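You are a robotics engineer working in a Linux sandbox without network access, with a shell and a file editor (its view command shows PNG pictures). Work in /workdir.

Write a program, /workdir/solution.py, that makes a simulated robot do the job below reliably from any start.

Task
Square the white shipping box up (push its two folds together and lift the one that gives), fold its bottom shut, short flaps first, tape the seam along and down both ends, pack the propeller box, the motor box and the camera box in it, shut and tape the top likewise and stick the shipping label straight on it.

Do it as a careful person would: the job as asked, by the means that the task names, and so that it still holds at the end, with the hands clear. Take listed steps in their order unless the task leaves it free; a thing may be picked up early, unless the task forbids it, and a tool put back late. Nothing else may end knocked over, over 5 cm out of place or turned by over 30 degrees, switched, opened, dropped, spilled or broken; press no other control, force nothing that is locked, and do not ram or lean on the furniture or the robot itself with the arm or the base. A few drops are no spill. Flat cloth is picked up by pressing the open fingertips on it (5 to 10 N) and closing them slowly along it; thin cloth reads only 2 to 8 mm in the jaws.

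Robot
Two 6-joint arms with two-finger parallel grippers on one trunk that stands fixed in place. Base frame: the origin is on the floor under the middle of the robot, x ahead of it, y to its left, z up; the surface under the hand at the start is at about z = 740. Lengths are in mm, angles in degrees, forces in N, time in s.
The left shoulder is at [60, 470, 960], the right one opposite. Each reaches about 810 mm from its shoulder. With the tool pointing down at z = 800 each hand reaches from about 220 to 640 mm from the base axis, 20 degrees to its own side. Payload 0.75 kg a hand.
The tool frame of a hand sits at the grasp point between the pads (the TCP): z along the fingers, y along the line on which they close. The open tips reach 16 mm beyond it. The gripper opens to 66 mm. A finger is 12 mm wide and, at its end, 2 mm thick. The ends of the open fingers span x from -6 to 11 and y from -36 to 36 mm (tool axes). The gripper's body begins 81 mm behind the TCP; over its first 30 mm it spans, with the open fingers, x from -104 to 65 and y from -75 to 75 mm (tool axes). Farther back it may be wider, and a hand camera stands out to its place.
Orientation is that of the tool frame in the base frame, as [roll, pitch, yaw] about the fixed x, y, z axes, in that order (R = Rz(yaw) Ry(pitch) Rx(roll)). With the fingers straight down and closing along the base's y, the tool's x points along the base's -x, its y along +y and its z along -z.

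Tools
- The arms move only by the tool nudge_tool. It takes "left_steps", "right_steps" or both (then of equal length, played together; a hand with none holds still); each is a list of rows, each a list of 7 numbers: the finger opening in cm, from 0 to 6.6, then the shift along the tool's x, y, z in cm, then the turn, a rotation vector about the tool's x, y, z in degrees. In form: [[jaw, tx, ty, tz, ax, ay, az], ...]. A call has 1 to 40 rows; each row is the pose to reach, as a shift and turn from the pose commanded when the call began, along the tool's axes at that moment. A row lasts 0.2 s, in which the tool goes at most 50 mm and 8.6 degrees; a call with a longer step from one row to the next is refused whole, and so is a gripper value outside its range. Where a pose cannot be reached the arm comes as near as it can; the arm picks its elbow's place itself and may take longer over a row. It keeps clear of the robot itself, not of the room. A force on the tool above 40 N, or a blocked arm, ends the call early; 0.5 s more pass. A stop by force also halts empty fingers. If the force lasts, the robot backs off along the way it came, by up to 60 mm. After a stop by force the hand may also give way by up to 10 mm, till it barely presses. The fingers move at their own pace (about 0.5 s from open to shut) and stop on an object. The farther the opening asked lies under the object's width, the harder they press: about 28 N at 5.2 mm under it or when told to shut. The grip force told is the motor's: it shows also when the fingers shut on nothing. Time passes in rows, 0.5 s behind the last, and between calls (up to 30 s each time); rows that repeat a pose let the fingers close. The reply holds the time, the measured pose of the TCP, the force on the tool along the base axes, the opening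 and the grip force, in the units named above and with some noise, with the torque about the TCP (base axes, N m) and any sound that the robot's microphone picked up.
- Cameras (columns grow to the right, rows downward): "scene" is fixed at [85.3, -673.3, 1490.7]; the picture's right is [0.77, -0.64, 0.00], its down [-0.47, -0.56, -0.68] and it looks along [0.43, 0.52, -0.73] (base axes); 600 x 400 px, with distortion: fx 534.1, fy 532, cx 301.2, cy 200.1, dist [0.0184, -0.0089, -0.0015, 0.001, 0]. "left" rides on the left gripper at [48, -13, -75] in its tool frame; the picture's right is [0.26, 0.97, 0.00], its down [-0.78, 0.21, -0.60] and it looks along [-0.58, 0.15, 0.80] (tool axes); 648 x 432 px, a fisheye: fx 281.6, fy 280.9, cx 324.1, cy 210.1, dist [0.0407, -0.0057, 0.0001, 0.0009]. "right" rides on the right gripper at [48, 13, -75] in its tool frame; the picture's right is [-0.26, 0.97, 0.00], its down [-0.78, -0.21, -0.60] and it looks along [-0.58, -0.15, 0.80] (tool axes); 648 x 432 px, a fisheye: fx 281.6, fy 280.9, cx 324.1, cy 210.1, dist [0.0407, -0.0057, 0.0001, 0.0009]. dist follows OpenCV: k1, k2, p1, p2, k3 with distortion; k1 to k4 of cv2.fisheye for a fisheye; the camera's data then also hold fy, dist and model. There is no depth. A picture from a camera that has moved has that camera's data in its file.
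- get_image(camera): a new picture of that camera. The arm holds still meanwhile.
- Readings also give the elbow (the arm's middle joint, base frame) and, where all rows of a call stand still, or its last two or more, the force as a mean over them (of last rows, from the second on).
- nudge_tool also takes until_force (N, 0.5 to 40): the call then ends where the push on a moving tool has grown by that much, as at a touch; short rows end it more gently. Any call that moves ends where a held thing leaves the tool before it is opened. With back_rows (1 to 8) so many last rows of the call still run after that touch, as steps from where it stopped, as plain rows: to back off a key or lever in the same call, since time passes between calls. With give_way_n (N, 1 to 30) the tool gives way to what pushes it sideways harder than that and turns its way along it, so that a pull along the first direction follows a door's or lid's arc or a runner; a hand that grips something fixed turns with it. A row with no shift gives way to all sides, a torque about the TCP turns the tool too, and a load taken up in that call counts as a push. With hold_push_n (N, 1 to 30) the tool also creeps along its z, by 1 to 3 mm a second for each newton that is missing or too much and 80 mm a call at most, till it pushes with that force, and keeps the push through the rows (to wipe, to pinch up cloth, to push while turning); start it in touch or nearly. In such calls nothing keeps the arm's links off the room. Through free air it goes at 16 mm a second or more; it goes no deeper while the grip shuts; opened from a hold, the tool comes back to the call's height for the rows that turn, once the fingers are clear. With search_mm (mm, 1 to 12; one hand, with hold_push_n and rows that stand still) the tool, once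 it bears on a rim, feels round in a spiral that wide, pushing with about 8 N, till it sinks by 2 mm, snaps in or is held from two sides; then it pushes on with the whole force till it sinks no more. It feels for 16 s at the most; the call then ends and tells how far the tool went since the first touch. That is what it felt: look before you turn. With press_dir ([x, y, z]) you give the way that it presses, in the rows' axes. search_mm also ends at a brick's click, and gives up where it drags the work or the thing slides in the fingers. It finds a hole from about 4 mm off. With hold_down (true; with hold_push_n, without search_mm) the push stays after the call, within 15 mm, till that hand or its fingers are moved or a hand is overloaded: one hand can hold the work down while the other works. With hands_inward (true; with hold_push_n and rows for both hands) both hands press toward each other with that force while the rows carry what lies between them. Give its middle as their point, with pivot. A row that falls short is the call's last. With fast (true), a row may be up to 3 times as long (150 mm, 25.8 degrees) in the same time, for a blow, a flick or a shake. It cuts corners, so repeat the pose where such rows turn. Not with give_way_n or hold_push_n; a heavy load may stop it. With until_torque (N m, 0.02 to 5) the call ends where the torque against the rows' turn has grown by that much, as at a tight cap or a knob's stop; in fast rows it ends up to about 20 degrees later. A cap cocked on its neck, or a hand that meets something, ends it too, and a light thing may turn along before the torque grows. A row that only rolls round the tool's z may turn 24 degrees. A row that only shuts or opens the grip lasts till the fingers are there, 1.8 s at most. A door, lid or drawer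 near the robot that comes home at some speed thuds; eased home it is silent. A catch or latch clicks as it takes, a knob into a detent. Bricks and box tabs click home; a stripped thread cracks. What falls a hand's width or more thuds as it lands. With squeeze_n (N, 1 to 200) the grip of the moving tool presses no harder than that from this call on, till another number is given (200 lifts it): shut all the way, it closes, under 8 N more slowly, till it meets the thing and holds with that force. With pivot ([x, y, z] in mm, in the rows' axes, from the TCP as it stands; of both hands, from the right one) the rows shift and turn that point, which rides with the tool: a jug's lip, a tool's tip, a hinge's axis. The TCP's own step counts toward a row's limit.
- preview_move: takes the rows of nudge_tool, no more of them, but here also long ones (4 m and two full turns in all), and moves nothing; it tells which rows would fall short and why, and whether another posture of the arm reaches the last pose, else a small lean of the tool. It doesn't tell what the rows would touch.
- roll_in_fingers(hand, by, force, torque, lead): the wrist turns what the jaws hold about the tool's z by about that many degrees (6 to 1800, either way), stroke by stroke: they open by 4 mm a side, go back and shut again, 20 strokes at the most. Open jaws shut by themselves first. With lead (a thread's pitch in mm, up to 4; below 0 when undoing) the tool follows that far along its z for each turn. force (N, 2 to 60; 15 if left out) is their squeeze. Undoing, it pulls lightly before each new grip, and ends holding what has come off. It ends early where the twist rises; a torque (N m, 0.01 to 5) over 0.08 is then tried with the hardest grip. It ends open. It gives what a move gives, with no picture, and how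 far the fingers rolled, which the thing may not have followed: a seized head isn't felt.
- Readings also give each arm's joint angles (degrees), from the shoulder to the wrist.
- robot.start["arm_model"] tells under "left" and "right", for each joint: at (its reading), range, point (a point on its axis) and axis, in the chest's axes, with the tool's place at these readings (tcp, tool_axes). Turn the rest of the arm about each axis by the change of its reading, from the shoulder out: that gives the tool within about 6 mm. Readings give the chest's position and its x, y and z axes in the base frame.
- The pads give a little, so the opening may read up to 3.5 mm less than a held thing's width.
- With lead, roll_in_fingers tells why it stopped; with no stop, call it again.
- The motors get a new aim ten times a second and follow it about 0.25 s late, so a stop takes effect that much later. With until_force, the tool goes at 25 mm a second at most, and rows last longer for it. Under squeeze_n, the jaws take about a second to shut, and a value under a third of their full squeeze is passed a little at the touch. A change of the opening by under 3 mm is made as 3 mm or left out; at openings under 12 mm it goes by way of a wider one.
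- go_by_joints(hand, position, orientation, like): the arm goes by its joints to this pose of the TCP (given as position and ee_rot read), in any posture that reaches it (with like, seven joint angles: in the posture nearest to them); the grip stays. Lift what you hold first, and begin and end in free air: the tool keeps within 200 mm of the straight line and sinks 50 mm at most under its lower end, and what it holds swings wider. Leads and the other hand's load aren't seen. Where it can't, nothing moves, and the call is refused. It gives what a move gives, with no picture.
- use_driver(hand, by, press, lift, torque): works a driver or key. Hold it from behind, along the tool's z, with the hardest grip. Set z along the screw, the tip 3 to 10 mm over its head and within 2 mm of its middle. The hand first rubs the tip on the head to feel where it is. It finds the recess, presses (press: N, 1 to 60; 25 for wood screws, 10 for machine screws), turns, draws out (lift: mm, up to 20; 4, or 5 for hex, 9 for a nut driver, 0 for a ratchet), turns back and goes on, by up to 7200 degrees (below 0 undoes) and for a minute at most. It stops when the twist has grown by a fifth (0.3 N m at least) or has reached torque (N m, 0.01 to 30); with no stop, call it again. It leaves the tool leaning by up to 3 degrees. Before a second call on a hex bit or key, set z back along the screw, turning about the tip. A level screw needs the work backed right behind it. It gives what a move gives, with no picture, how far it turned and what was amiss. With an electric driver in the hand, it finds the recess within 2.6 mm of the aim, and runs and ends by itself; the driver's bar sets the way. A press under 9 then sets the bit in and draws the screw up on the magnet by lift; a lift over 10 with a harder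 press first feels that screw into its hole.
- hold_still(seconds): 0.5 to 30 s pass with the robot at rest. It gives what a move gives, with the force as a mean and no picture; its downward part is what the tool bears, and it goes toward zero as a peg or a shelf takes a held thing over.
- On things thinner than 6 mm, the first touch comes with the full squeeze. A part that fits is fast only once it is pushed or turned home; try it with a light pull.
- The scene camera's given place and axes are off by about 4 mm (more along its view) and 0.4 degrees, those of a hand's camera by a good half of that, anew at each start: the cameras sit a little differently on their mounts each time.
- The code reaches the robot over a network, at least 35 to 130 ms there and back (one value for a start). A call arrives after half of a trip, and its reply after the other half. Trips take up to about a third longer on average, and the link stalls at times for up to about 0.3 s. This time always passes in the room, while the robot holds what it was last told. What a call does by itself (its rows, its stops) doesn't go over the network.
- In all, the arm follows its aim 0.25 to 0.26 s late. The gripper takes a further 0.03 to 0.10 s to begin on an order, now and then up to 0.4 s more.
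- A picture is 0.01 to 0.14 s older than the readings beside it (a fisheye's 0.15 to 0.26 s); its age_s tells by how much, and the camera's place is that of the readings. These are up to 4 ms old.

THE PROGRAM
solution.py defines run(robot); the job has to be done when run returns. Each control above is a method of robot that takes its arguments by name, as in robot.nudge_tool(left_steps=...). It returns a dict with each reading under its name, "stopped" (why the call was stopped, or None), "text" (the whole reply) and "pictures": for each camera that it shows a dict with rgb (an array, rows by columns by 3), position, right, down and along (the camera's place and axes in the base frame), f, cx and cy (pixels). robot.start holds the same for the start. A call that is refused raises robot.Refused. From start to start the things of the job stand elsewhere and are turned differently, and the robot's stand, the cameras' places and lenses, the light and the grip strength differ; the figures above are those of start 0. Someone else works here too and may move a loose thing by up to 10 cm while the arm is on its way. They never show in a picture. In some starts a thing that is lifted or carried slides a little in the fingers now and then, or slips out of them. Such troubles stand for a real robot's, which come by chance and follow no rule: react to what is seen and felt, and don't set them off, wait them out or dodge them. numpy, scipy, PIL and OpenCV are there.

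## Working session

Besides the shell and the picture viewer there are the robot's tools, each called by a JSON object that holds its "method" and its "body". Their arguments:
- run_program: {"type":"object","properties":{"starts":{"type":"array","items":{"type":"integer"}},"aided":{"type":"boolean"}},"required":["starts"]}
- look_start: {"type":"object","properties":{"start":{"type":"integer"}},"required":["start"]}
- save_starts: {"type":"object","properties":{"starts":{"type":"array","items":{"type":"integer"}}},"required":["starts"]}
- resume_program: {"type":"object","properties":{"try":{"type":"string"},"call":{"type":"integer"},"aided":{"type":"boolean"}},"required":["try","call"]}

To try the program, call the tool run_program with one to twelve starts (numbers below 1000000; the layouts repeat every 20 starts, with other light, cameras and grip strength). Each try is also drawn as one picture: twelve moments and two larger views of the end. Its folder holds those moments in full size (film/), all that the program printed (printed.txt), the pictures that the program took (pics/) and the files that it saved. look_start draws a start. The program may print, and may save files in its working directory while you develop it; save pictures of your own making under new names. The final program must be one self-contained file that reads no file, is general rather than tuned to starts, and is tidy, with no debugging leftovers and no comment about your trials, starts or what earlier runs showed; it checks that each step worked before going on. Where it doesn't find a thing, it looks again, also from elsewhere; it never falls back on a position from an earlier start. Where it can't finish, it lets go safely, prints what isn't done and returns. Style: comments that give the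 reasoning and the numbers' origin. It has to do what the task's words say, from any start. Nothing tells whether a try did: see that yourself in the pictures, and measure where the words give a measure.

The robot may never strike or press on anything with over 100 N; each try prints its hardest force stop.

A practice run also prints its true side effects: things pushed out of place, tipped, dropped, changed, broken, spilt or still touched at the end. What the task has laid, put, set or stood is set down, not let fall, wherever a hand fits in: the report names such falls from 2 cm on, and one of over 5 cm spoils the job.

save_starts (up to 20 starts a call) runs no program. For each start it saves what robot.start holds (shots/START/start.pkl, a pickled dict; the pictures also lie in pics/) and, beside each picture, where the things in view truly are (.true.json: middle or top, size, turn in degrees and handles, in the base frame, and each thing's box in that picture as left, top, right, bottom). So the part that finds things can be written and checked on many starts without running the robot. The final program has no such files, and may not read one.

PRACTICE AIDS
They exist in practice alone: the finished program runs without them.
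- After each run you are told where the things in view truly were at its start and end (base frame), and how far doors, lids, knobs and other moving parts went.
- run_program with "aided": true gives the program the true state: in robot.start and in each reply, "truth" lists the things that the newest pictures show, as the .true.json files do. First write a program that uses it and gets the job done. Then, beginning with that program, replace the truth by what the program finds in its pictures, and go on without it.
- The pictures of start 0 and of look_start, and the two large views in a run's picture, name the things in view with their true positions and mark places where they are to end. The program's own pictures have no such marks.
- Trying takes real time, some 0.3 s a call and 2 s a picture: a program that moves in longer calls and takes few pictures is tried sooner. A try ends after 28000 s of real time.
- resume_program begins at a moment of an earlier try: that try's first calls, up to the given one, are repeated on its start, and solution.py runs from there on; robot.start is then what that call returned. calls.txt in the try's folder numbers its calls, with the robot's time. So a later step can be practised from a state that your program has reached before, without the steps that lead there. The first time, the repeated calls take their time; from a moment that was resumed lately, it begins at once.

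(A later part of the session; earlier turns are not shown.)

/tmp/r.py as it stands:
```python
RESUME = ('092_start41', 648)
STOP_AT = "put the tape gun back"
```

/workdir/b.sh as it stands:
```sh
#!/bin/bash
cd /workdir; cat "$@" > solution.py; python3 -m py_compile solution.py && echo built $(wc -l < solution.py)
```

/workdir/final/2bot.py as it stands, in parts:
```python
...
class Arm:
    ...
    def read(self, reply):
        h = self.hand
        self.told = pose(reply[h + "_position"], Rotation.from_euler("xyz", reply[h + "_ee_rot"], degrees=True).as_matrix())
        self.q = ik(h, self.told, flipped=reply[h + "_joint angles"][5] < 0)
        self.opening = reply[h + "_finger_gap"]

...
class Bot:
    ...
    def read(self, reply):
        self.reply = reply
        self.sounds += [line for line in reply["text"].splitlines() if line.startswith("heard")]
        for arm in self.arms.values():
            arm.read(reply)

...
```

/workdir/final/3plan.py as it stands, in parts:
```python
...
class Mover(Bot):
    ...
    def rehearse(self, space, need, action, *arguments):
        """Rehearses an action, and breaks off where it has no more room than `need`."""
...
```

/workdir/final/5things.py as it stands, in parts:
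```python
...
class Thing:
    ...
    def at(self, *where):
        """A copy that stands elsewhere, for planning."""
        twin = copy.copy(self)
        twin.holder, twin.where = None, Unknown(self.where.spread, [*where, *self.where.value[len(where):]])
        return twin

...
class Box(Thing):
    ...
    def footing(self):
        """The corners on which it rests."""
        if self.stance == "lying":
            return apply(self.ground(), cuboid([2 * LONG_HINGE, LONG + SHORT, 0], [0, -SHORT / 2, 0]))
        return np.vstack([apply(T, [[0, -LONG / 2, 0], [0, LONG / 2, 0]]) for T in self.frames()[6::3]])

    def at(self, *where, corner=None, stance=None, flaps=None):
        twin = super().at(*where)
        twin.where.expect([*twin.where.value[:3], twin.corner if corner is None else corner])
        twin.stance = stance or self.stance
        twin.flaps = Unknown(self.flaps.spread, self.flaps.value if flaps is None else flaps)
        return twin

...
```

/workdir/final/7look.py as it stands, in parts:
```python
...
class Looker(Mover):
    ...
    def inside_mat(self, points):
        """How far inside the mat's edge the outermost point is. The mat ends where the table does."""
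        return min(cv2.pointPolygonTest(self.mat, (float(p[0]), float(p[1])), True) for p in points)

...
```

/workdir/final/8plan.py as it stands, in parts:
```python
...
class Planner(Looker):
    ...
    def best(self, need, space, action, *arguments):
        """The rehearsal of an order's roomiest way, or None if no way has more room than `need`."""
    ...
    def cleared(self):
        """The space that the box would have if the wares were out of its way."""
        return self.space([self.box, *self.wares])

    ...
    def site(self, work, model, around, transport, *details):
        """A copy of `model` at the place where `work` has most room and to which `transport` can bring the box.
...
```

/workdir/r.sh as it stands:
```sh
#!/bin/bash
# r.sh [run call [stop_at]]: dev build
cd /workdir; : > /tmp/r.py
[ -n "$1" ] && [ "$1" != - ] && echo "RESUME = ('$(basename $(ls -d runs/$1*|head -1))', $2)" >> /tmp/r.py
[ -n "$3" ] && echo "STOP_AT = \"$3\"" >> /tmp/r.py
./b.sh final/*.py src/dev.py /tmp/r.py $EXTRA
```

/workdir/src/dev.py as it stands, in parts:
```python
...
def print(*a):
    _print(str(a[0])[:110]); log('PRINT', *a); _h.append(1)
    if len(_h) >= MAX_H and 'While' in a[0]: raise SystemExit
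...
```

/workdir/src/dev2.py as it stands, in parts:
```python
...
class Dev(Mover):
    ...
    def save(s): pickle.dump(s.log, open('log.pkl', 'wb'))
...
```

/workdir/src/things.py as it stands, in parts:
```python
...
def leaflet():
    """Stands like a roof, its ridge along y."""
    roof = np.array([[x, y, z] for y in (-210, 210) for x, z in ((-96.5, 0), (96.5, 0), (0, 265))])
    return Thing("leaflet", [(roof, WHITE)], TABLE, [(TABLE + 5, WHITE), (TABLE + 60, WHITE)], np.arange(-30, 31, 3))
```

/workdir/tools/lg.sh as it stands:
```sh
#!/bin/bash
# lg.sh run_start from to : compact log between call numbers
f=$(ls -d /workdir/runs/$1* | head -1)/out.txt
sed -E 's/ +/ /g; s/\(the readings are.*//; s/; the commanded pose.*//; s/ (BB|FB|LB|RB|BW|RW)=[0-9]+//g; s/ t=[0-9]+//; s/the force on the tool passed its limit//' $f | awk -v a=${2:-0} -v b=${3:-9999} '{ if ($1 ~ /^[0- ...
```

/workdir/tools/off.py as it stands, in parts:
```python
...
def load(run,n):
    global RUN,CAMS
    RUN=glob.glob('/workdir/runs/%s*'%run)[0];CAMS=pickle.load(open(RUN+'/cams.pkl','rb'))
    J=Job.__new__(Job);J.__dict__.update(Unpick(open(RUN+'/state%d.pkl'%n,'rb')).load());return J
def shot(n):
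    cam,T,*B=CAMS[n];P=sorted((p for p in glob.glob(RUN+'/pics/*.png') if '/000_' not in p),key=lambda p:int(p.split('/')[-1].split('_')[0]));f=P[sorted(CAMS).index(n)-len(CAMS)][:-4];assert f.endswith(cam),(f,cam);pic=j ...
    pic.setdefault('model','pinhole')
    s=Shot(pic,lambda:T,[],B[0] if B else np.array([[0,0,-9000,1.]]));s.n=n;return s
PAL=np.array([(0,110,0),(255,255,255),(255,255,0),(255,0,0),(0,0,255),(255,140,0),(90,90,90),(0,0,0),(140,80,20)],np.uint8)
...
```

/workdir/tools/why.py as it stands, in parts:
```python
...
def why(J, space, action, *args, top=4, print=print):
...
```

```bash
cd /workdir; cat final/8plan.py; sed -n '1,/^def carry/p' final/6acts.py
```

```text
# ---------------------------------------------------------------------------------------------------------------
# Planning. The arms reach little, so each stage of the work has its own place, found by rehearsing it there.
# An order is (space, action, arguments...); the space holds what the action must not touch.

AMPLE, FAIR, SCANT = 16.0, 8.0, -4.0    # room that ends a search; that needs no better place; below which nothing is tried

# The ways in which an action can be done, the plainest first.
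WAYS = {
    slide: [((along, *left), right) for along in (0, -45, 45, -90) for left in ((36, -90, 90), (24, -90, 90), (40, -60, 0), (40, -30, 0))
            for right in ((0, 0, 1), (0, 0, -1), (0, -12, 1), (45, 0, 1))],
    stand_up: [(1,), (-1,)],
    carry: [(slants,) for slants in itertools.product((0, 20, -20), repeat=2)],
    crease: [(slants,) for slants in itertools.product((12, 22, 2), repeat=2)],
    fold: [(swings,) for swings in itertools.product((35, 50, 20), repeat=2)],
    tape: list(itertools.product((55, 45), (0, 25, -25))),
    flip: list(itertools.product((50, 40), (-30, -45, -15))),
    shove: list(itertools.product((0, 90), (50, 40), (-30, -45, 0))),
    flare: [(slants,) for slants in itertools.product((12, 24, 0), repeat=2)],
    stick: [(0,), (-30,), (30,)],
}


class Planner(Looker):
    def __init__(self, robot):
        super().__init__(robot)
        self.handling = self.box

    def best(self, need, space, action, *arguments):
        """The rehearsal of an order's roomiest way, or None if no way has more room than `need`."""
        best = None
        for way in WAYS.get(action, [()]):
            rehearsal = self.rehearse(space, need, action, *arguments, *way)
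            if rehearsal.room > need:
                best, need = rehearsal, rehearsal.room + 2
                best.way = way
                if need > AMPLE:
                    break
        return best

    def room(self, need, orders):
        """The least room that the orders have, or `need` if they have no more than that."""
        least = AMPLE
        for order in orders:
            best = self.best(need, *order)
            if not best:
                return need
            least = min(least, best.room)
        return least

    def do(self, action, thing, *arguments, touching=()):
        best = self.best(SCANT, self.space([thing, *touching]), action, thing, *arguments)
        if not best:
            raise Hindered(f"no room to {action.__name__.replace('_', ' ')} the {thing.name}")
        action(self, thing, *arguments, *best.way)

    def take(self, thing, *how):
        self.handling = thing
        self.do(pick, thing, *how)

    def lay(self, thing, place):
        """A thing that has turned in the fingers may have to be laid down farther from the robot."""
        order = put, thing, thing.holder.hand, inv(thing.in_hand)
        places = (shifted(place, x * X) for x in (0, 30, 60, 90))
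        self.do(*order, next((T for T in places if self.best(SCANT, self.space(), *order, T)), place))
        self.handling = self.box

    def cleared(self):
        """The space that the box would have if the wares were out of its way."""
        return self.space([self.box, *self.wares])

    def room_for(self, work, box, need=-99):
        """The room of the orders that `work` gives for this box. A corner may stand out over the table's edge a little."""
        support = self.inside_mat(box.footing()) + 62
        return min(support, self.room(need, work(box))) if support > need else need

    def site(self, work, model, around, transport, *details):
        """A copy of `model` at the place where `work` has most room and to which `transport` can bring the box.

        A coarse grid is searched from `around` outward, then the best place is improved by random steps.
        """
        space, box = self.cleared(), self.box
        start = self.best(SCANT, space, transport, box, None, *details)
        if not start:
            return None
        # Getting there need be no roomier than setting out.
        allowance = 2 + max(0, AMPLE - start.room)
        best, most, scale = model.at(*around), -60, vec(3, 3, 1)

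        def places():
            grid = vec(*itertools.product(range(-6, 7), range(-5, 6), range(-3, 4))) * 9 * scale
            yield from around + grid[np.linalg.norm(grid / scale, axis=1).argsort()]
            for reach in np.geomspace(8, 1.5, 250):
                yield best.where.value[:3] + reach * scale * self.chance.normal(size=3)

        for place in places():
            there = model.at(*place)
            room = self.room_for(work, there, most + 0.5)
            way = room > most + 0.5 and self.best(most + 0.5 - allowance, space, transport, box, there, *details)
            if way:
                best, most, passable = there, min(room, way.room + allowance), way.room > SCANT
                if most >= AMPLE:
                    break
        return best if most > SCANT and passable else None

    def grasps(self, space, need, ware, hand="left", slants=(22,), offs=(None,), skews=(0,)):
        """The ways (hand, grasp, skew) to pick up the ware with more room than `need`, the roomiest and plainest first."""
        turns = range(0, 360, 90 if ware.size[0] == ware.width else 180)
        ways = [(hand, ware_grasp(ware, turn, slant, off), skew) for skew in skews for off in offs for slant in slants for turn in turns]
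        rooms = [min(self.rehearse(space, need, pick, ware, *way).room, AMPLE) for way in ways]
        return [ways[k] for k in np.argsort(np.negative(rooms), kind="stable") if rooms[k] > need]

    def any_grasps(self, space, ware):
        """A few ways for each hand. Odd grasps are taken only where plain ones have little room."""
        end = (ware.size[0] - 46) / 2
        odd = (0, 22, 40, -20, 55), (0, end, -end)
        for need, variety in (FAIR, ((0, 22, 40), (0,))), (FAIR, odd), (SCANT, (*odd, (0, 20, -20))):
            yield [way for hand in HANDS for way in self.grasps(space, need, ware, hand, *variety)[:3]]

    def clear(self, orders, box):
        """Parks the wares that lie in the way of the orders, or that could not be picked up once the box is like `box`."""
        swept = np.vstack([balls for order in orders for balls in self.best(-np.inf, *order).swept])
        for _ in range(2 * len(self.wares)):
            if not any(self.park(ware, swept, box) for ware in self.wares if not ware.packed):
                return

    def park(self, ware, swept, box):
        """Moves the ware, if need be, to a place on the far left from which it can be packed. Tells whether it did."""
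        now, then = self.space([ware]), self.space([ware, self.box], [box])
        low = swept[swept[:, 2] - swept[:, 3] < TABLE + 60]

        def merit(x, y, *_):
            clearance = (np.hypot(low[:, 0] - x, low[:, 1] - y) - low[:, 3]).min(initial=999) - ware.size[0] / 2
            return min(clearance, AMPLE) + 0.2 * y

        packable = self.grasps(then, 0, ware)
        if packable and Space(ware.blocks()).gap(swept) > FAIR:
            return False
        least = merit(*ware.where.value) + 10 if packable else -np.inf
        spots = [spot for spot in itertools.product(range(230, 520, 20), range(-60, 440, 20)) if self.inside_mat([spot]) > 20]
        spots = sorted((spot for spot in spots if merit(*spot) > least), key=lambda spot: -merit(*spot))
        for ways in self.any_grasps(now, ware):
            for spot, turn in itertools.product(spots if ways else [], range(0, 360, 45)):
                there = ware.at(*spot, turn)
                if self.inside_mat(there.solids()[0][0]) < 0 or now.gap(moved(there.frame(), ware.own_balls)) < 26:
                    continue
                for way in ways:
                    if self.rehearse(now, AMPLE, put, ware, *way[:2], there.frame()).room > AMPLE and self.grasps(then, FAIR, there):
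                        self.take(ware, *way)
                        self.lay(ware, there.frame())
                        return True
        return False


# ---------------------------------------------------------------------------------------------------------------
# Actions. Each gives orders to `bot`, the real one or a rehearsal of it. Its last arguments are the ways in which
# it can be done. Without a target, one that moves the box is rehearsed no farther than its setting out.
# Side +1 is the left hand's, side -1 the right hand's.

# A hand that has nothing to do waits here, high and far out, with its camera toward the work.
REST = {"left": pose([250, 400, 1080], axes_zx(lean(-50, 25), -rz(-50) @ X)),
        "right": pose([270, -470, 1080], axes_zx(lean(50, 25), -rz(50) @ X))}


def both(function, *arguments):
    return {"left": function(1, *arguments), "right": function(-1, *arguments)}


def pick(bot, thing, hand, grasp, skew=0):
    """Takes a thing from the table. `grasp` is the tool's pose in the thing's frame. Jaws set `skew` turn it as they shut."""
    def above(height):
        T = thing.frame() @ grasp
        return {hand: pose(T[:3, 3] + height * Z, rz(skew) @ T[:3, :3])}

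    bot.jaws(**{hand: min(OPEN, thing.width + 18 + abs(skew))})
    bot.travel(**{other(hand): REST[other(hand)]})
    bot.arrive(thing, **above(75))
    for height in (45, 0):
        bot.move(**above(height), step=10)
        bot.settle(hand)
    lifted = [above(0)[hand] @ inv(grasp) @ T @ grasp for T in thing.ascent(grasp)]
    bot.grip(**{hand: 0})
    bot.hold(hand, thing, grasp)
    bot.move(**{hand: lifted}, step=12, turn=4)


def put(bot, thing, hand, grasp, place):
    """Lays the thing down with its frame at `place`. For the last few mm the arm no longer bears its weight."""
    grasp = bot.hold(hand, thing, grasp)
    *low, near, high = (place @ T for T in thing.ascent(grasp))
    bot.travel(**{hand: high @ grasp})
    grasp = bot.hold(hand, thing, grasp)
    bot.move(**{hand: near @ grasp}, step=12)
    bot.settle(hand)
    bot.move(**{hand: [T @ grasp for T in low[::-1]]}, step=10, turn=4)
    bot.release(hand)
    bot.move(**{hand: place @ grasp}, step=3)
    bot.grip(**{hand: min(OPEN, thing.width + 18)})
    bot.move(**{hand: shifted(place @ grasp, 70 * Z)}, step=12)


def slide(bot, box, target, left_way, right_way):
    """Slides the flat box over the table between the fingertips. Each way begins with their place along the fold.

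    The left hand, which has far to reach, leans with shut fingers; the right one's stand upright and keep the fold down.
    """
    def at_fold(side, ground, out, height):
        if side > 0:
            along, slant, azimuth, spin = left_way
            point = [along, LONG / 2 + 3 + 3 * cos(spin) + out, height + 1.5]
            return ground @ tip_at(point, lean(azimuth, slant), -rz(azimuth + spin) @ X, 3.5 + 5.5 * cos(spin))
        along, slant, facing = right_way
        point = [along, -LONG / 2 - SHORT * cos(box.corner) - out, SHORT * sin(max(box.corner - 4, 0)) + height]
        return ground @ tip_at(point, lean(90, slant), -facing * Y, 3.5 - 5.5 * facing)

    start, end = box.ground(), (target or box).ground()
    bot.jaws(left=0, right=OPEN)
    bot.arrive(box, **both(at_fold, start, 10, 50))
    bot.move(**both(at_fold, start, 10, 8), step=10)
    bot.settle(*HANDS, tolerance=1.5)
    bot.move(**both(lambda side: [at_fold(side, start, out, -0.5) for out in (10, 0)]), step=3)
    way = [blend(start, end, s) for s in (0, 0, *np.linspace(0, 1, 7))]
    across = way[5][:3, :3] @ unit([left_way[0] - right_way[0], LONG + SHORT, 0])
    bot.move(**both(lambda side: [at_fold(side, ground, 0, -0.5) for ground in way]), step=8, turn=2,
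             push=both(lambda side: -6 * side * across - Z))
    for ground in way[4::2]:
        bot.sweep(moved(ground @ inv(start), box.balls()))
    bot.move(**both(lambda side: [at_fold(side, end, 8, height) for height in (2, 20)]), step=5)
    bot.move(**both(at_fold, end, 10, 60))


def open_up(bot, box):
    """Pushes the folds together and lifts the right one, which gives, along its arc till the box is square.

    A push above or below a fold's crease keeps the box shut. So each fingertip, 11 mm wide, is pressed on the table and
    leans till its leading corner is at the crease, 3 and 7 mm up. As the left wall rises, the left hand leans out of its way.
    """
    ground = box.ground()

    def left(corner, out=0, height=-1):
        slant = np.interp(corner, [20, 80], [17, 52])
        return ground @ tip_at([0, LONG / 2 + 11 * cos(slant) + 3 * sin(corner) + out, height], lean(-90, slant), Y, 9)

    def right(corner, out=0, height=-1):
        radius, slant = np.interp(corner, [0, 30, 60], [SHORT, SHORT - 2, SHORT - 10]), np.interp(corner, [10, 40], [37, 28])
        y = -LONG / 2 - radius * cos(corner) - CARD * sin(corner) - out
        return ground @ tip_at([0, y, height + 11 * sin(slant) + radius * sin(corner)], lean(90, slant), -Y, -2)

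    def swing(first, last, **how):
        corners = np.linspace(first, last, int((last - first) / 4) + 2)
        bot.move(left=[left(corner) for corner in corners], right=[right(corner) for corner in corners], **how)

    def pushing(force, *down):
        return both(lambda side: -force * side * ground[:3, 1] - down[side < 0] * Z)

    bot.jaws(left=OPEN, right=OPEN)
    bot.arrive(box, left=left(0, 13, 45), right=right(0, 13, 45))
    bot.move(left=left(0, 12, 6), right=right(0, 12, 6), step=10)
    bot.settle(*HANDS, tolerance=1.5)
    bot.move(left=[left(0, 9), left(0)], right=[right(0, 9), right(0)], step=3, push=pushing(0, 5, 3))
    bot.move(left=[left(0)] * 3, right=[right(0)] * 3, push=pushing(21, 5, 3))
    swing(0, 10, push=pushing(21, 5, 0))
    swing(10, 26, push=pushing(12, 3, 0))
    swing(26, 92, wait=10)
    for corner in (10, 50, 92):
        bot.sweep(box.at(corner=corner).balls())
    bot.move(right=[right(corner) for corner in range(88, 20, -4)] + [right(24, 25), right(24, 25, 60)])
    bot.move(left=left(92, 10, 60), step=12)


def stand_up(bot, box, target, facing):
    """Scoops up the upper bottom flap, pinches it, and turns the box bottom up in the air; dragged, it would fall flat."""
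    rise, half = CARD + SHORT * sin(box.corner), LONG_HINGE + FLAP
    far_edge = box.ground() @ pose([half, -SHORT / 2 * cos(box.corner), 0])

    def at_flap(edge, tipped, slant, opening):
        """The lower pad, 28 mm from its end, is at the flap's edge while the box is tipped about `edge`."""
        R = axes_zx(lean(0, slant), -facing * Y)
        return edge @ pose(ry(tipped) @ [-2 * half, 0, rise + 2 * (opening == 0)] - R @ [3.5, facing * opening / 2, -12], R)

    scoop = at_flap(far_edge, 0, 45, OPEN)
    bot.jaws(right=OPEN)
    bot.travel(left=REST["left"])
    bot.arrive(box, right=shifted(scoop, far_edge[:3, :3] @ [-38, 0, 20]))
    bot.settle("right", tolerance=2)
    bot.move(right=[shifted(scoop, far_edge[:3, :3] @ [-10, 0, 0])] + [at_flap(far_edge, a, 45 + a / 3, OPEN) for a in range(0, 26, 3)], step=6)
    bot.jaws(right=0)
    bot.move(right=at_flap(far_edge, 32, 58, 0), wait=3)
    end = target.ground() @ pose([-CARD - SHORT / 2 * sin(box.corner), 0, 0]) if target else far_edge
    way = [(shifted(blend(far_edge, end, s), 25 * Z), 32 + 58 * s) for s in np.linspace(0, bool(target), 8)]
    bot.move(right=[at_flap(edge, a, 90 - a, 0) for edge, a in way], step=10)
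    for edge, a in way[::2]:
        bot.sweep(moved(edge @ pose(R=ry(a)) @ inv(far_edge), box.balls()))
    if target:
        down = shifted(at_flap(end, 90, 0, 0), -Z)
        bot.move(right=down, step=5)
        bot.grip(right=40)
        bot.move(right=shifted(down, 60 * Z))


def carry(bot, box, target, bend, slants):
```

```bash
cd /workdir; cat tools/off.py | head -40; cat tools/why.py; ./r.sh >/dev/null; cat > /tmp/t1.py <<'E'
exec(open('/workdir/tools/off.py').read())
J=load('092_start42',144); box=J.box; space=J.cleared()
print(box.where.value, J.mat[:,0,0].min(), J.leaflet.where.value)
for f in (1,-1):
    print(f, J.rehearse(space,-200,stand_up,box,None,f).room)
for p in [(360,-60,10),(340,-100,10),(380,-150,0),(330,-150,0),(360,-120,20),(400,-60,10)]:
    t=box.at(*p,corner=box.corner+10,stance='on flaps')
    b=J.best(-200,space,stand_up,box,t); c=J.best(-200,space,carry,t,t.at(corner=90),137)
    print(p, b.room,b.way, c.room, J.inside_mat(t.footing())+62)
    why(J,space,stand_up,box,t,*b.way,top=2)
E
python3 /tmp/t1.py
```

```text
"""offline view of a run: J=load(run,state); shot(n); draw(shots,things)"""
import sys,pickle,glob,json,os
from PIL import Image,ImageDraw
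for f in sorted(glob.glob('/workdir/final/[1-9]*.py')): exec(compile(open(f).read(),f,'exec'))
np.set_printoptions(suppress=True,linewidth=200,precision=1)
class Unpick(pickle.Unpickler):
    def persistent_load(s,k): return None if k=='robot' else globals()[k]
def load(run,n):
    global RUN,CAMS
    RUN=glob.glob('/workdir/runs/%s*'%run)[0];CAMS=pickle.load(open(RUN+'/cams.pkl','rb'))
    J=Job.__new__(Job);J.__dict__.update(Unpick(open(RUN+'/state%d.pkl'%n,'rb')).load());return J
def shot(n):
    cam,T,*B=CAMS[n];P=sorted((p for p in glob.glob(RUN+'/pics/*.png') if '/000_' not in p),key=lambda p:int(p.split('/')[-1].split('_')[0]));f=P[sorted(CAMS).index(n)-len(CAMS)][:-4];assert f.endswith(cam),(f,cam);pic=json.load(open(f+'.json'));pic['rgb']=np.array(Image.open(f+'.png').convert('RGB'))
    pic.setdefault('model','pinhole')
    s=Shot(pic,lambda:T,[],B[0] if B else np.array([[0,0,-9000,1.]]));s.n=n;return s
PAL=np.array([(0,110,0),(255,255,255),(255,255,0),(255,0,0),(0,0,255),(255,140,0),(90,90,90),(0,0,0),(140,80,20)],np.uint8)
def draw(shots,things,others=(),kinds=True,cols=None,reach=3,out='/workdir/v/m.png',crop=None):
    rows=[]
    for s in shots:
        im=s.rgb.copy();pts=[]
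        for t,(solid,P,N,off) in edge_matches(s,things,others,reach).items():
            for p,o in zip(s.pixels(P),off):
                if np.isfinite(p).all(): cv2.circle(im,(int(round(p[0])),int(round(p[1]))),1,(0,255,255) if abs(o)<1.5 else (255,0,255),-1);pts.append(p)
        ims=[im]+([PAL[s.kind]] if kinds else [])
        if crop and pts:
            c=np.clip(np.mean(pts,axis=0),crop/2,np.array(im.shape[1::-1])-crop/2).astype(int);ims=[i[c[1]-crop//2:c[1]+crop//2,c[0]-crop//2:c[0]+crop//2] for i in ims]
        else: ims=[np.pad(i,((0,432-i.shape[0]),(0,648-i.shape[1]),(0,0))) for i in ims]
        ims[0]=cv2.putText(np.ascontiguousarray(ims[0]),str(s.n),(3,14),0,0.5,(255,255,0));rows.append(np.hstack(ims))
    cols=cols or 1;rows+=[rows[0]*0]*(-len(rows)%cols)
    Image.fromarray(np.vstack([np.hstack(rows[k:k+cols]) for k in range(0,len(rows),cols)])).save(out)
"""why(J, space, action, *args): lists the tightest constraints of a rehearsal"""
def why(J, space, action, *args, top=4, print=print):
    rec=[]; orig=Rehearsal.travel
    def travel(self, **poses):
        for h,T in poses.items():
            arm=self.arms[h]; q=arm.joints_at(T); balls=true_balls(arm,q,self.jaw[h],self.load[h]); body=balls[:LINK_BALLS+len(HAND_BALLS)]
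            def worst(sp,b):
                g=[sp.gap(x[None]) for x in b]; k=int(np.argmin(g)); return g[k],k,b[k,:3].round()
            stretch=REACH-np.linalg.norm(T[:3,3]-HAND*T[:3,2]-SHOULDER[h]); lim=np.minimum(Q_MAX-q,np.where(np.arange(6)==2,99,np.where(np.arange(6)==4,np.interp(q[4], [0, 8, 108], [-7, 0, 300])/3,q-Q_MIN)))
            p=T[:3,3].round()
            rec.append((stretch,h,'stretch',p)); rec.append((3*lim.min(),h,'q%d'%(lim.argmin()+1),p,q.round()))
            g,k,b=worst(self.space,balls); rec.append((g+5,h,'things',p,k,b))
            g,k,b=worst(BODY,balls); rec.append((g+5,h,'body',p,k,b))
            g,k,b=worst(BODY,arm_balls(h,q,self.jaw[h])); rec.append((g+5,h,'body read',p,k,b))
            rec.append((FEET.gap(balls[LINK_BALLS:])+5,h,'feet',p)); rec.append(((body[:,2]-body[:,3]).min()-TABLE+15,h,'table',p))
        orig(self,**poses)
        if len(self.balls)==2: rec.append((10+apart(*self.balls.values()),'both','apart',*[T[:3,3].round() for T in self.at.values()]))
    Rehearsal.travel=travel
    try: r=J.rehearse(space,-999,action,*args)
    finally: Rehearsal.travel=orig
    print(action.__name__,'room %.0f'%r.room); seen=set()
    for x in sorted(rec,key=lambda x:x[0]):
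        if x[1:3] not in seen and len(seen)<top: seen.add(x[1:3]); print('   %.0f'%x[0],*x[1:])
[ 381.6 -153.1   -7.1   38.5] 180.0 [ 607.4 -177.4   -5.6]
1 -6.940026042142716
-1 -6.940026042142716
(360, -60, 10) -9.987329463791411 (1,) 23.992930240460307 158.95919799804688Traceback (most recent call last):
  File "/tmp/t1.py", line 10, in <module>
    why(J,space,stand_up,box,t,*b.way,top=2)
    ^^^
NameError: name 'why' is not defined
```

```bash
cd /workdir; echo "exec(open('/workdir/tools/why.py').read())" >> tools/off.py; cat > /tmp/t1.py <<'E'
exec(open('/workdir/tools/off.py').read())
J=load('092_start42',144); box=J.box; space=J.cleared()
why(J,space,stand_up,box,None,1,top=3)
for c in (25,30,35,39,45):
    print(c, [round(J.rehearse(space,-200,stand_up,box.at(corner=c),None,f).room) for f in (1,-1)])
t=time.time() if 0 else 0
there=J.site(lambda b: [(space, stand_up, b, None)], box, box.where.value[:3], slide); print(there and there.where.value)
print(J.best(-200,space,slide,box,None).room); why(J,space,slide,box,None,*J.best(-200,space,slide,box,None).way,top=3)
E
python3 /tmp/t1.py
```

```text
stand_up room -7
   5 right body read [ 272. -195.  852.] 27 [ 200. -177.  853.]
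   9 right body [ 272. -195.  852.] 27 [ 206. -187.  853.]
   107 left feet [ 250.  400. 1080.]
25 [-10, -10]
30 [-6, -7]
35 [-5, -5]
39 [-7, -7]
45 [-7, -7]
None
2.4501845771547894
slide room 2
   9 left things [401. -24. 774.] 15 [413.  73. 814.]
   43 left q2 [400. -32. 754.] [-48.  54.  72. -44.  37.  -8.]
   44 left table [400. -32. 754.]
```

```bash
cd /workdir; tools/lg.sh 092_start44 0 900 | grep -v "look\|room [1-9][0-9]" | tail -42; sed -n '/^# The gun/,/^def clasp/p' final/6acts.py | head -120; grep -n "^def \|^[A-Z_]* =" final/6acts.py | tr '\n' ' '
```

```text
 survey 0.91 0.85 0.82 0.78 0.72 0.78 [ 435. -218. 10.6 2.1] [ 0.1 -0.2 0.2 0.5 0.6 -0.2] [-0.4 -0.2 0.2 1.7 -0.6 1.7]
STEP 51 lay the tape gun ready cpu=5
 66 hold tape gun [ 562.6 -546.7 840.2] -4.2 met 0.46 | off [ 4.6 1.3 15.2] yaw -3.0 tilt 24 moved [0. 0. 0.] [0. 0. 0.]
 68 hold tape gun [ 439.3 -699. 844. ] 9.9 met 0.44 | off [ 5.3 3. 17. ] yaw 11.0 tilt 24 moved [0. 0. 0.] [0. 0. 0.]
STEP 80 open the flat box cpu=5
 80 pick propel room -0 ()
 pick room -0
 -0 left things [442. -53. 767.] 31 [486. -38. 812.]
 2 left q2 [442. -53. 767.] [ -50. 67. 35. -15. 62. -133.]
 call 100 STOP stopped in row 6 (left hand): the held thing left the tool
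PRINT While trying to open the flat box: the propeller box has left the fingers.
STEP 113 open the flat box cpu=8
 113 pick propel room 2 ()
 pick room 2
 2 left things [440. -56. 767.] 27 [484. -39. 812.]
 6 left q2 [440. -56. 767.] [-50. 66. 38. -17. 59. 48.]
STEP 204 stand the box bottom up cpu=13
STEP 222 square the box cpu=16
STEP 243 fold the bottom's short flaps cpu=17
 call 273 STOP stopped in row 1 (left hand): the held thing left the tool
STEP 283 fold the bottom's long flaps cpu=28
STEP 305 tape the bottom cpu=30
 323 hold tape gun [ 460.1 -693.4 915.3] 12.9 met 0.68 | off [1.1 1.6 1.3] yaw 12.0 tilt 60 moved [ 3.6 -0. 2.2] [0.9 7.8 0.7]
PRINT While trying to tape the bottom: the tape gun has slid in the fingers.
STEP 339 tape the bottom cpu=31
 351 hold tape gun [ 443.9 -693.6 767.5] 14.4 met 0.54 | off [-0.1 2.4 -1.5] yaw 13.0 tilt 0 moved [ 4.7 -0.3 -1.8] [ 0.5 -2.9 -0. ]
 365 hold tape gun [ 557.5 -178.7 998.4] 152.2 met 0.19 | off [-2.5 -1.7 -0.6] yaw 107.0 tilt 99 moved [0. 0. 0.] [0. 0. 0.]
PRINT While trying to tape the bottom: the tape does not stick.
END 384 cpu=32
9:REST = {"left": pose([250, 400, 1080], axes_zx(lean(-50, 25), -rz(-50) @ X)), 13:def both(function, *arguments): 17:def pick(bot, thing, hand, grasp, skew=0): 35:def put(bot, thing, hand, grasp, place): 50:def slide(bot, box, target, left_way, right_way): 80:def open_up(bot, box): 119:def stand_up(bot, box, target, facing): 149:def carry(bot, box, target, bend, slants): 173:def crease(bot, box, opening, slants): 198:def fold(bot, box, swings): 227:def tape(bot, box, gun, steepest, swing): 301:def clasp(frame, half, roll, tilt, swing, slant, out=0): 311:def squeezed(bot, clasps, force, **how): 317:def take_between(bot, box, *hold): 325:def set_down(bot, frame, *hold): 333:TURNING_PLACE =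 pose([315, 15, 995], rz(48)) 336:def flip(bot, box, target, tilt, swing): 356:def shove(bot, box, target, turn, tilt, swing): 371:def flare(bot, box, slants): 395:def ware_grasp(ware, turn, slant=22, off=None): 401:def stow(bot, box, ware): 421:def label_grasp(skew, bend): 427:def peel(bot, label, skew): 443:LABEL_X = 32.0    # on the lid's half at +x; its edge stays 8 mm from the lid's 446:def stick(bot, box, label, skew, swing): 
```

```bash
cd /workdir; sed -n '149,400p' final/6acts.py
```

```text
def carry(bot, box, target, bend, slants):
    """Carries the box by its upright short flaps. By turning them it bends the corners to `bend` on the way, if given."""
    def at_flap(side, rim, corner, lift):
        R = rz(corner - 90)
        return rim @ pose(side * (LONG / 2 * Y + R @ (CARD / 2 * Y)) + (45 + lift) * Z, R @ axes_zx(lean(0, slants[side < 0]), -X))

    start, end = box.rim(), (target or box).rim()
    way = [(blend(start, end, s), box.corner) for s in np.linspace(0, 1, 7)]
    if bend:
        way += [(end, corner) for corner in (*np.linspace(box.corner, bend, 14), *[bend] * 4, *np.linspace(bend, target.corner, 8))]
    bot.jaws(left=40, right=40)
    bot.arrive(box, **both(at_flap, *way[0], 56))
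    bot.settle(*HANDS, tolerance=2)
    bot.move(**both(at_flap, *way[0], 0), step=12)
    bot.grip(left=0, right=0)
    bot.move(**both(at_flap, *way[0], 12), step=6)
    bot.move(**both(lambda side: [at_flap(side, rim, corner, 12) for rim, corner in way]), step=20)
    for rim, corner in way[3::3]:
        bot.sweep(box.at(*rim[:2, 3], heading(rim[:, 0]), corner).balls())
    bot.move(**both(at_flap, *way[-1], -1), step=4)
    bot.grip(left=36, right=36)
    bot.move(**both(at_flap, *way[-1], 56), step=15)


def crease(bot, box, opening, slants):
    """Folds the short flaps in and pinches each against its wall. Bent that far, they spring back to about level."""
    rim = box.rim()

    def astride(side, inward, height):
        """The inner fingertip's place, from the flap's hinge, while the jaws are open."""
        point = [20, side * (LONG / 2 - inward + OPEN / 2), SHORT_HINGE - LONG_HINGE + height]
        return rim @ tip_at(point, lean(0, slants[side < 0]), -X)

    def arc(side):
        return [astride(side, 52 * sin(a) - np.interp(a, [0, 60, 90], [20, 8, 6]), 52 * cos(a) + CARD * sin(a)) for a in np.arange(0, 91, 7.5)]

    inward = (OPEN + opening) / 2 - CARD
    bot.jaws(left=OPEN, right=OPEN)
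    bot.arrive(box, **both(astride, -32, 90))
    bot.settle(*HANDS, tolerance=2)
    bot.move(**both(astride, -32, 55))
    bot.move(**both(arc))
    bot.move(**both(astride, inward, -38), step=8)
    bot.grip(left=opening, right=opening)
    bot.move(**both(astride, inward, -38), wait=4)
    bot.grip(left=OPEN, right=OPEN)
    bot.move(**both(astride, inward, 90), step=15)


def fold(bot, box, swings):
    """Folds both long flaps down at once, so that the pushes cancel. They spring back half way."""
    rim = box.rim()

    def on_flap(side, a, out=0):
        off = np.interp(a, [-35, 0, 60, 90], [11, 8, 6, CARD]) + out
        point = [side * (SHORT / 2 - 60 * sin(a) + off * cos(a)), 0, 60 * cos(a) + off * sin(a)]
        azimuth = 90 + 90 * side + swings[side < 0]
        return rim @ tip_at(point, lean(azimuth, np.interp(a, [-35, 0, 90], [52, 42, 52])), -rz(azimuth) @ X, 0)

    def against(side, a):
        return rim[:3, :3] @ vec(-side * cos(a), 0, -sin(a)) * np.interp(a, [-30, 0, 30, 90], [0, 4, 7, 9])

    first = min(0, *box.flaps.value[2:])
    bot.jaws(left=0, right=0)
    bot.arrive(box, **both(on_flap, first, 24))
    bot.settle(*HANDS, tolerance=2)
    bot.move(**both(on_flap, first, 3))
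    for last in (20, 55, 86):
        bot.move(**both(lambda side: [on_flap(side, a) for a in np.linspace(first, last, 7)]), push=both(against, last), wait=3)
        first = last
    bot.move(**both(lambda side: [on_flap(side, a) for a in range(80, 19, -10)] + [on_flap(side, 20, 20)]))


# The jaws hold the handle next to the roll, near the gun's centre of weight. To reach both ends of the box they have
# to lean toward its head; the plain grasp serves only to move the gun about.
GUN_GRASP, PLAIN_GUN_GRASP = pose([-44, -17, 4], axes_zx(lean(0, 35), X)), pose([-40, -17, 4], axes_zx(-Z, -X))


def tape(bot, box, gun, steepest, swing):
    """Rolls the tape up one end, along the seam and down the other end, while the left hand keeps the flaps shut.

    Tape sticks where the roller presses with some 6 N. The gun is always drawn, never pushed, or it would jam.
    """
    rim = box.rim()

    def roller(y, z, pitch):
        """At pitch 0 the handle points up; with more it leans the way that the gun goes."""
        return rim @ pose([0, y, z], np.column_stack([-Z, -Y, -X]) @ rz(pitch)) @ pose(-gun.tip) @ grasp

    def roller_at():
        return apply(inv(rim) @ bot.pose("right") @ inv(grasp), gun.tip)

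    def roll(rows):
        for y, z, pitch, push_y, push_z, step in rows:
            bot.move(right=roller(y, z, pitch), push={"right": rim[:3, :3] @ [0, push_y, push_z]}, step=step, turn=3, wait=int(push_y > 6))

    def on_seam(height):
        return rim @ tip_at([0, 85, height], lean(-90, 38), Y, -2)

    def beside_seam(height):
        return rim @ tip_at([62, 10, height], lean(180 + swing, 48), rz(swing) @ X, -2)

    def checked_grasp():
        held = bot.hold("right", gun, GUN_GRASP)
        if (np.array(gap(held, GUN_GRASP)) > [10, 7]).any():
            raise Hindered("the tape gun has slid in the fingers")
        return held

    grasp = checked_grasp()
    bot.jaws(left=62)
    bot.arrive(box, left=on_seam(85))
    bot.move(left=on_seam(62))
    bot.settle("left")
    bot.move(left=on_seam(25), step=8, push={"left": -14 * Z})
    bot.jaws(left=40)
    bot.move(left=on_seam(CARD), step=5, push={"left": -20 * Z})
    bot.travel(right=roller(-150, -42, -10))
    grasp = bot.hold("right", gun, grasp)
    bot.move(right=roller(-150, -42, -10))
    bot.settle("right")
    bot.listen()
    # The roller's axis (y, z), the gun's pitch, the push (y, z) and the length of a row. The end walls are at 113.5.
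    # The first one is felt for, and pressed harder until tape is heard to rip off the roll.
    for push in (7, 9, 11):
        roll([(-133, -42, -10, 0, 0, 5), (-121, -42, -10, 7, 0, 4)])
        inside = roller_at()[1] + 4
        roll([(inside, -42, -10, push, 0, 4), (inside, 0, -5, push, 3, 5)])
        if bot.heard("rip"):
            break
        roll([(-133, 0, -5, 0, 0, 5)])
    else:
        raise Hindered("the tape does not stick")
    roll([(-120, 16, 8, 5, 0, 4), (-110, 16, 15, 2, -2, 4), (-105, 12, 17, 3, -7, 4), (-62, 12, 20, 3, -7, 5)])
    # The tape now holds the flaps, and the left hand clears the seam. It goes on holding the box down.
    bot.move(left=on_seam(30), step=8)
    bot.jaws(left=30)
    bot.move(left=beside_seam(40))
    bot.move(left=beside_seam(CARD), step=8, push={"left": -20 * Z})
    # The gun rocks in the jaws by 4 degrees either way. So the roller rides 5 mm higher on the lid than is read, and
    # once it has dropped over the far edge, which is felt for, it hangs 10 mm lower and farther out.
    roll([(85, 11, 25, 3, -8, 6), (104, 8, steepest, 2, -8, 6)])
    level = roller_at()[2]
    for y in range(108, 144, 4):
        roll([(y, 8, steepest, 0, -8, 2)])
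        if roller_at()[2] < level - 5:
            break
    roll([(130, -1, steepest, 0, 0, 3), (121, -2, steepest, -7, 0, 3), (115, -48, steepest, -8, -3, 3)])
    # Drawn away from the box, the tape tightens over the blade and is cut.
    roll([(132, -48, steepest, 0, 0, 5), (130, -20, steepest, 0, 0, 3), (134, 30, 45, 0, 0, 5), (134, 110, 25, 0, 0, 8)])
    bot.move(left=beside_seam(40), step=12)


def clasp(frame, half, roll, tilt, swing, slant, out=0):
    """Both hands on opposite walls. The left one's open fingers roll the box, the right one's shut fingers are its pivot.

    Shut fingers form a wedge. Unless they meet the wall at 37 degrees or more, their side touches it and twists the box.
    """
    slant = max(slant, np.degrees(np.arcsin(sin(37) / cos(swing))))
    left = tip_at([half + out + 5.5 * abs(sin(tilt)), 0, 0], [-cos(tilt), 0, -sin(tilt)], [-sin(tilt), 0, cos(tilt)])
    return {"left": frame @ pose(R=rx(roll)) @ left, "right": frame @ tip_at([-half - out - 3, 0, 0], lean(swing, slant), -Z)}


def squeezed(bot, clasps, force, **how):
    """Moves through the clasps while the hands press toward each other."""
    across = unit(apply(clasps[-1]["left"], [3.5, 0, 16]) - apply(clasps[-1]["right"], [3.5, 0, 16]))
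    bot.move(**{h: [poses[h] for poses in clasps] for h in HANDS}, push=both(lambda side: -side * force * across), **how)


def take_between(bot, box, *hold):
    bot.jaws(left=OPEN, right=0)
    bot.arrive(box, **clasp(*hold, 25))
    bot.settle(*HANDS)
    bot.move(**clasp(*hold), step=5)
    squeezed(bot, [clasp(*hold)] * 3, 15)


def set_down(bot, frame, *hold):
    lowered = clasp(shifted(frame, -3 * Z), *hold)
    squeezed(bot, [lowered], 15, step=4)
    squeezed(bot, [lowered] * 3, 0)
    bot.move(**clasp(frame, *hold, 25), step=6)


# Here the box turns clear of the table and of the robot's plate, and both arms reach it with level hands.
TURNING_PLACE = pose([315, 15, 995], rz(48))


def flip(bot, box, target, tilt, swing):
    """Turns the box over between the hands, which hold the long walls 86 mm from the shut bottom."""
    half, start = SHORT / 2 + CARD, box.rim() @ pose(-82 * Z)

    def way(frame, roll, tilt, shares):
        """From the table straight up, then over to the turning place."""
        frames = [shifted(blend(frame, TURNING_PLACE, s * s), (s - s * s) * (TURNING_PLACE - frame)[2, 3] * Z) for s in shares]
        for T in frames[::2]:
            bot.sweep(moved(T @ pose(R=rx(roll)) @ inv(start), box.balls()))
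        return [clasp(T, half, roll, tilt * (1 - s * s), swing + (-30 - swing) * s, 45 + 15 * s) for T, s in zip(frames, shares)]

    take_between(bot, box, start, half, 0, tilt, swing, 45)
    squeezed(bot, way(start, 0, tilt, np.linspace(0.1, 1, 7)), 15, step=10, turn=4)
    if target:
        end = target.ground() @ pose(86 * Z)
        squeezed(bot, [clasp(TURNING_PLACE, half, -roll, 0, -30, 60) for roll in range(6, 181, 6)], 15)
        squeezed(bot, way(end, -180, -35, np.linspace(1, 0.12, 7)), 15, step=15, turn=4)
        set_down(bot, end, half, -180, -35, swing, 45)


def shove(bot, box, target, turn, tilt, swing):
    """Carries the box between the hands, by its long walls or (turn 90) by its ends, once its flaps give no hold."""
    # Flared flaps would be in the way of hands at the long walls.
    turn = 90 if box.flaps.value.min() < -10 else turn
    start, end = (b.rim() @ pose(-28 * Z, rz(turn)) for b in (box, target or box))
    hold = (LONG / 2 if turn else SHORT / 2) + CARD, 0, tilt, swing, 45
    take_between(bot, box, start, *hold)
    way = [shifted(blend(start, end, s), 9 * Z) for s in np.linspace(0, 1, 7)]
    squeezed(bot, [clasp(way[0], *hold)], 15, step=5)
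    squeezed(bot, [clasp(T, *hold) for T in way], 15, step=15)
    for T in way[2::2]:
        bot.sweep(moved(T @ inv(start), box.balls()))
    set_down(bot, end, *hold)


def flare(bot, box, slants):
    """Bends the long top flaps outward, where they stay at some 30 degrees: between upright ones no hand fits in."""
    rim = box.rim()

    def astride(side, x, height):
        return rim @ tip_at([side * (x + OPEN / 2), 0, height + 2], lean(-90 * side, slants[side < 0]), side * Y)

    def swing(first, last, force):
        angles = np.linspace(first, last, 6)
        bot.move(**both(lambda side: [astride(side, SHORT / 2 + 55 * sin(a), 55 * cos(a)) for a in angles]),
                 push=both(lambda side: rim[:3, :3] @ vec(side * cos(last), 0, -sin(last)) * force), wait=2)

    bot.jaws(left=OPEN, right=OPEN)
    bot.arrive(box, **both(astride, 60, 98))
    bot.settle(*HANDS, tolerance=2)
    bot.move(**both(astride, 60, 55), step=12)
    bot.move(**both(astride, 72, 55), step=6)
    swing(0, 34, 8)
    swing(34, 68, 8)
    bot.sweep(box.at(flaps=[0, 0, -70, -70]).balls())
    swing(68, 15, 0)
    bot.move(**both(astride, 85, 98))


def ware_grasp(ware, turn, slant=22, off=None):
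    """From above, across the ware's width; as given, it is the grasp for packing."""
    point = [ware.slot[4] if off is None else off, 0, ware.size[2] / 2 - 3]
    return pose(R=rz(turn)) @ pose(point, axes_zx(lean(0, slant), -X))
```

```bash
cd /workdir; cat > /tmp/t1.py <<'E'
exec(open('/workdir/tools/off.py').read())
J=load('092_start44',339)
print([ (n,c[0]) for n,c in CAMS.items() if 315<n<370])
S=[shot(n) for n in (323,351,365) if n in CAMS]
ims=[np.hstack([s.rgb[::1,100:560],PAL[s.kind][:,100:560]]) for s in S]
Image.fromarray(np.hstack([np.vstack([s.rgb[:,100:560],PAL[s.kind][:,100:560]]) for s in S])).save('/workdir/v/m.png')
E
python3 /tmp/t1.py
```

```text
[(321, 'right'), (323, 'right'), (324, 'right'), (326, 'right'), (337, 'scene'), (338, 'left'), (339, 'right'), (344, 'right'), (345, 'scene'), (351, 'right'), (353, 'right'), (356, 'left'), (357, 'scene'), (365, 'right')]
```

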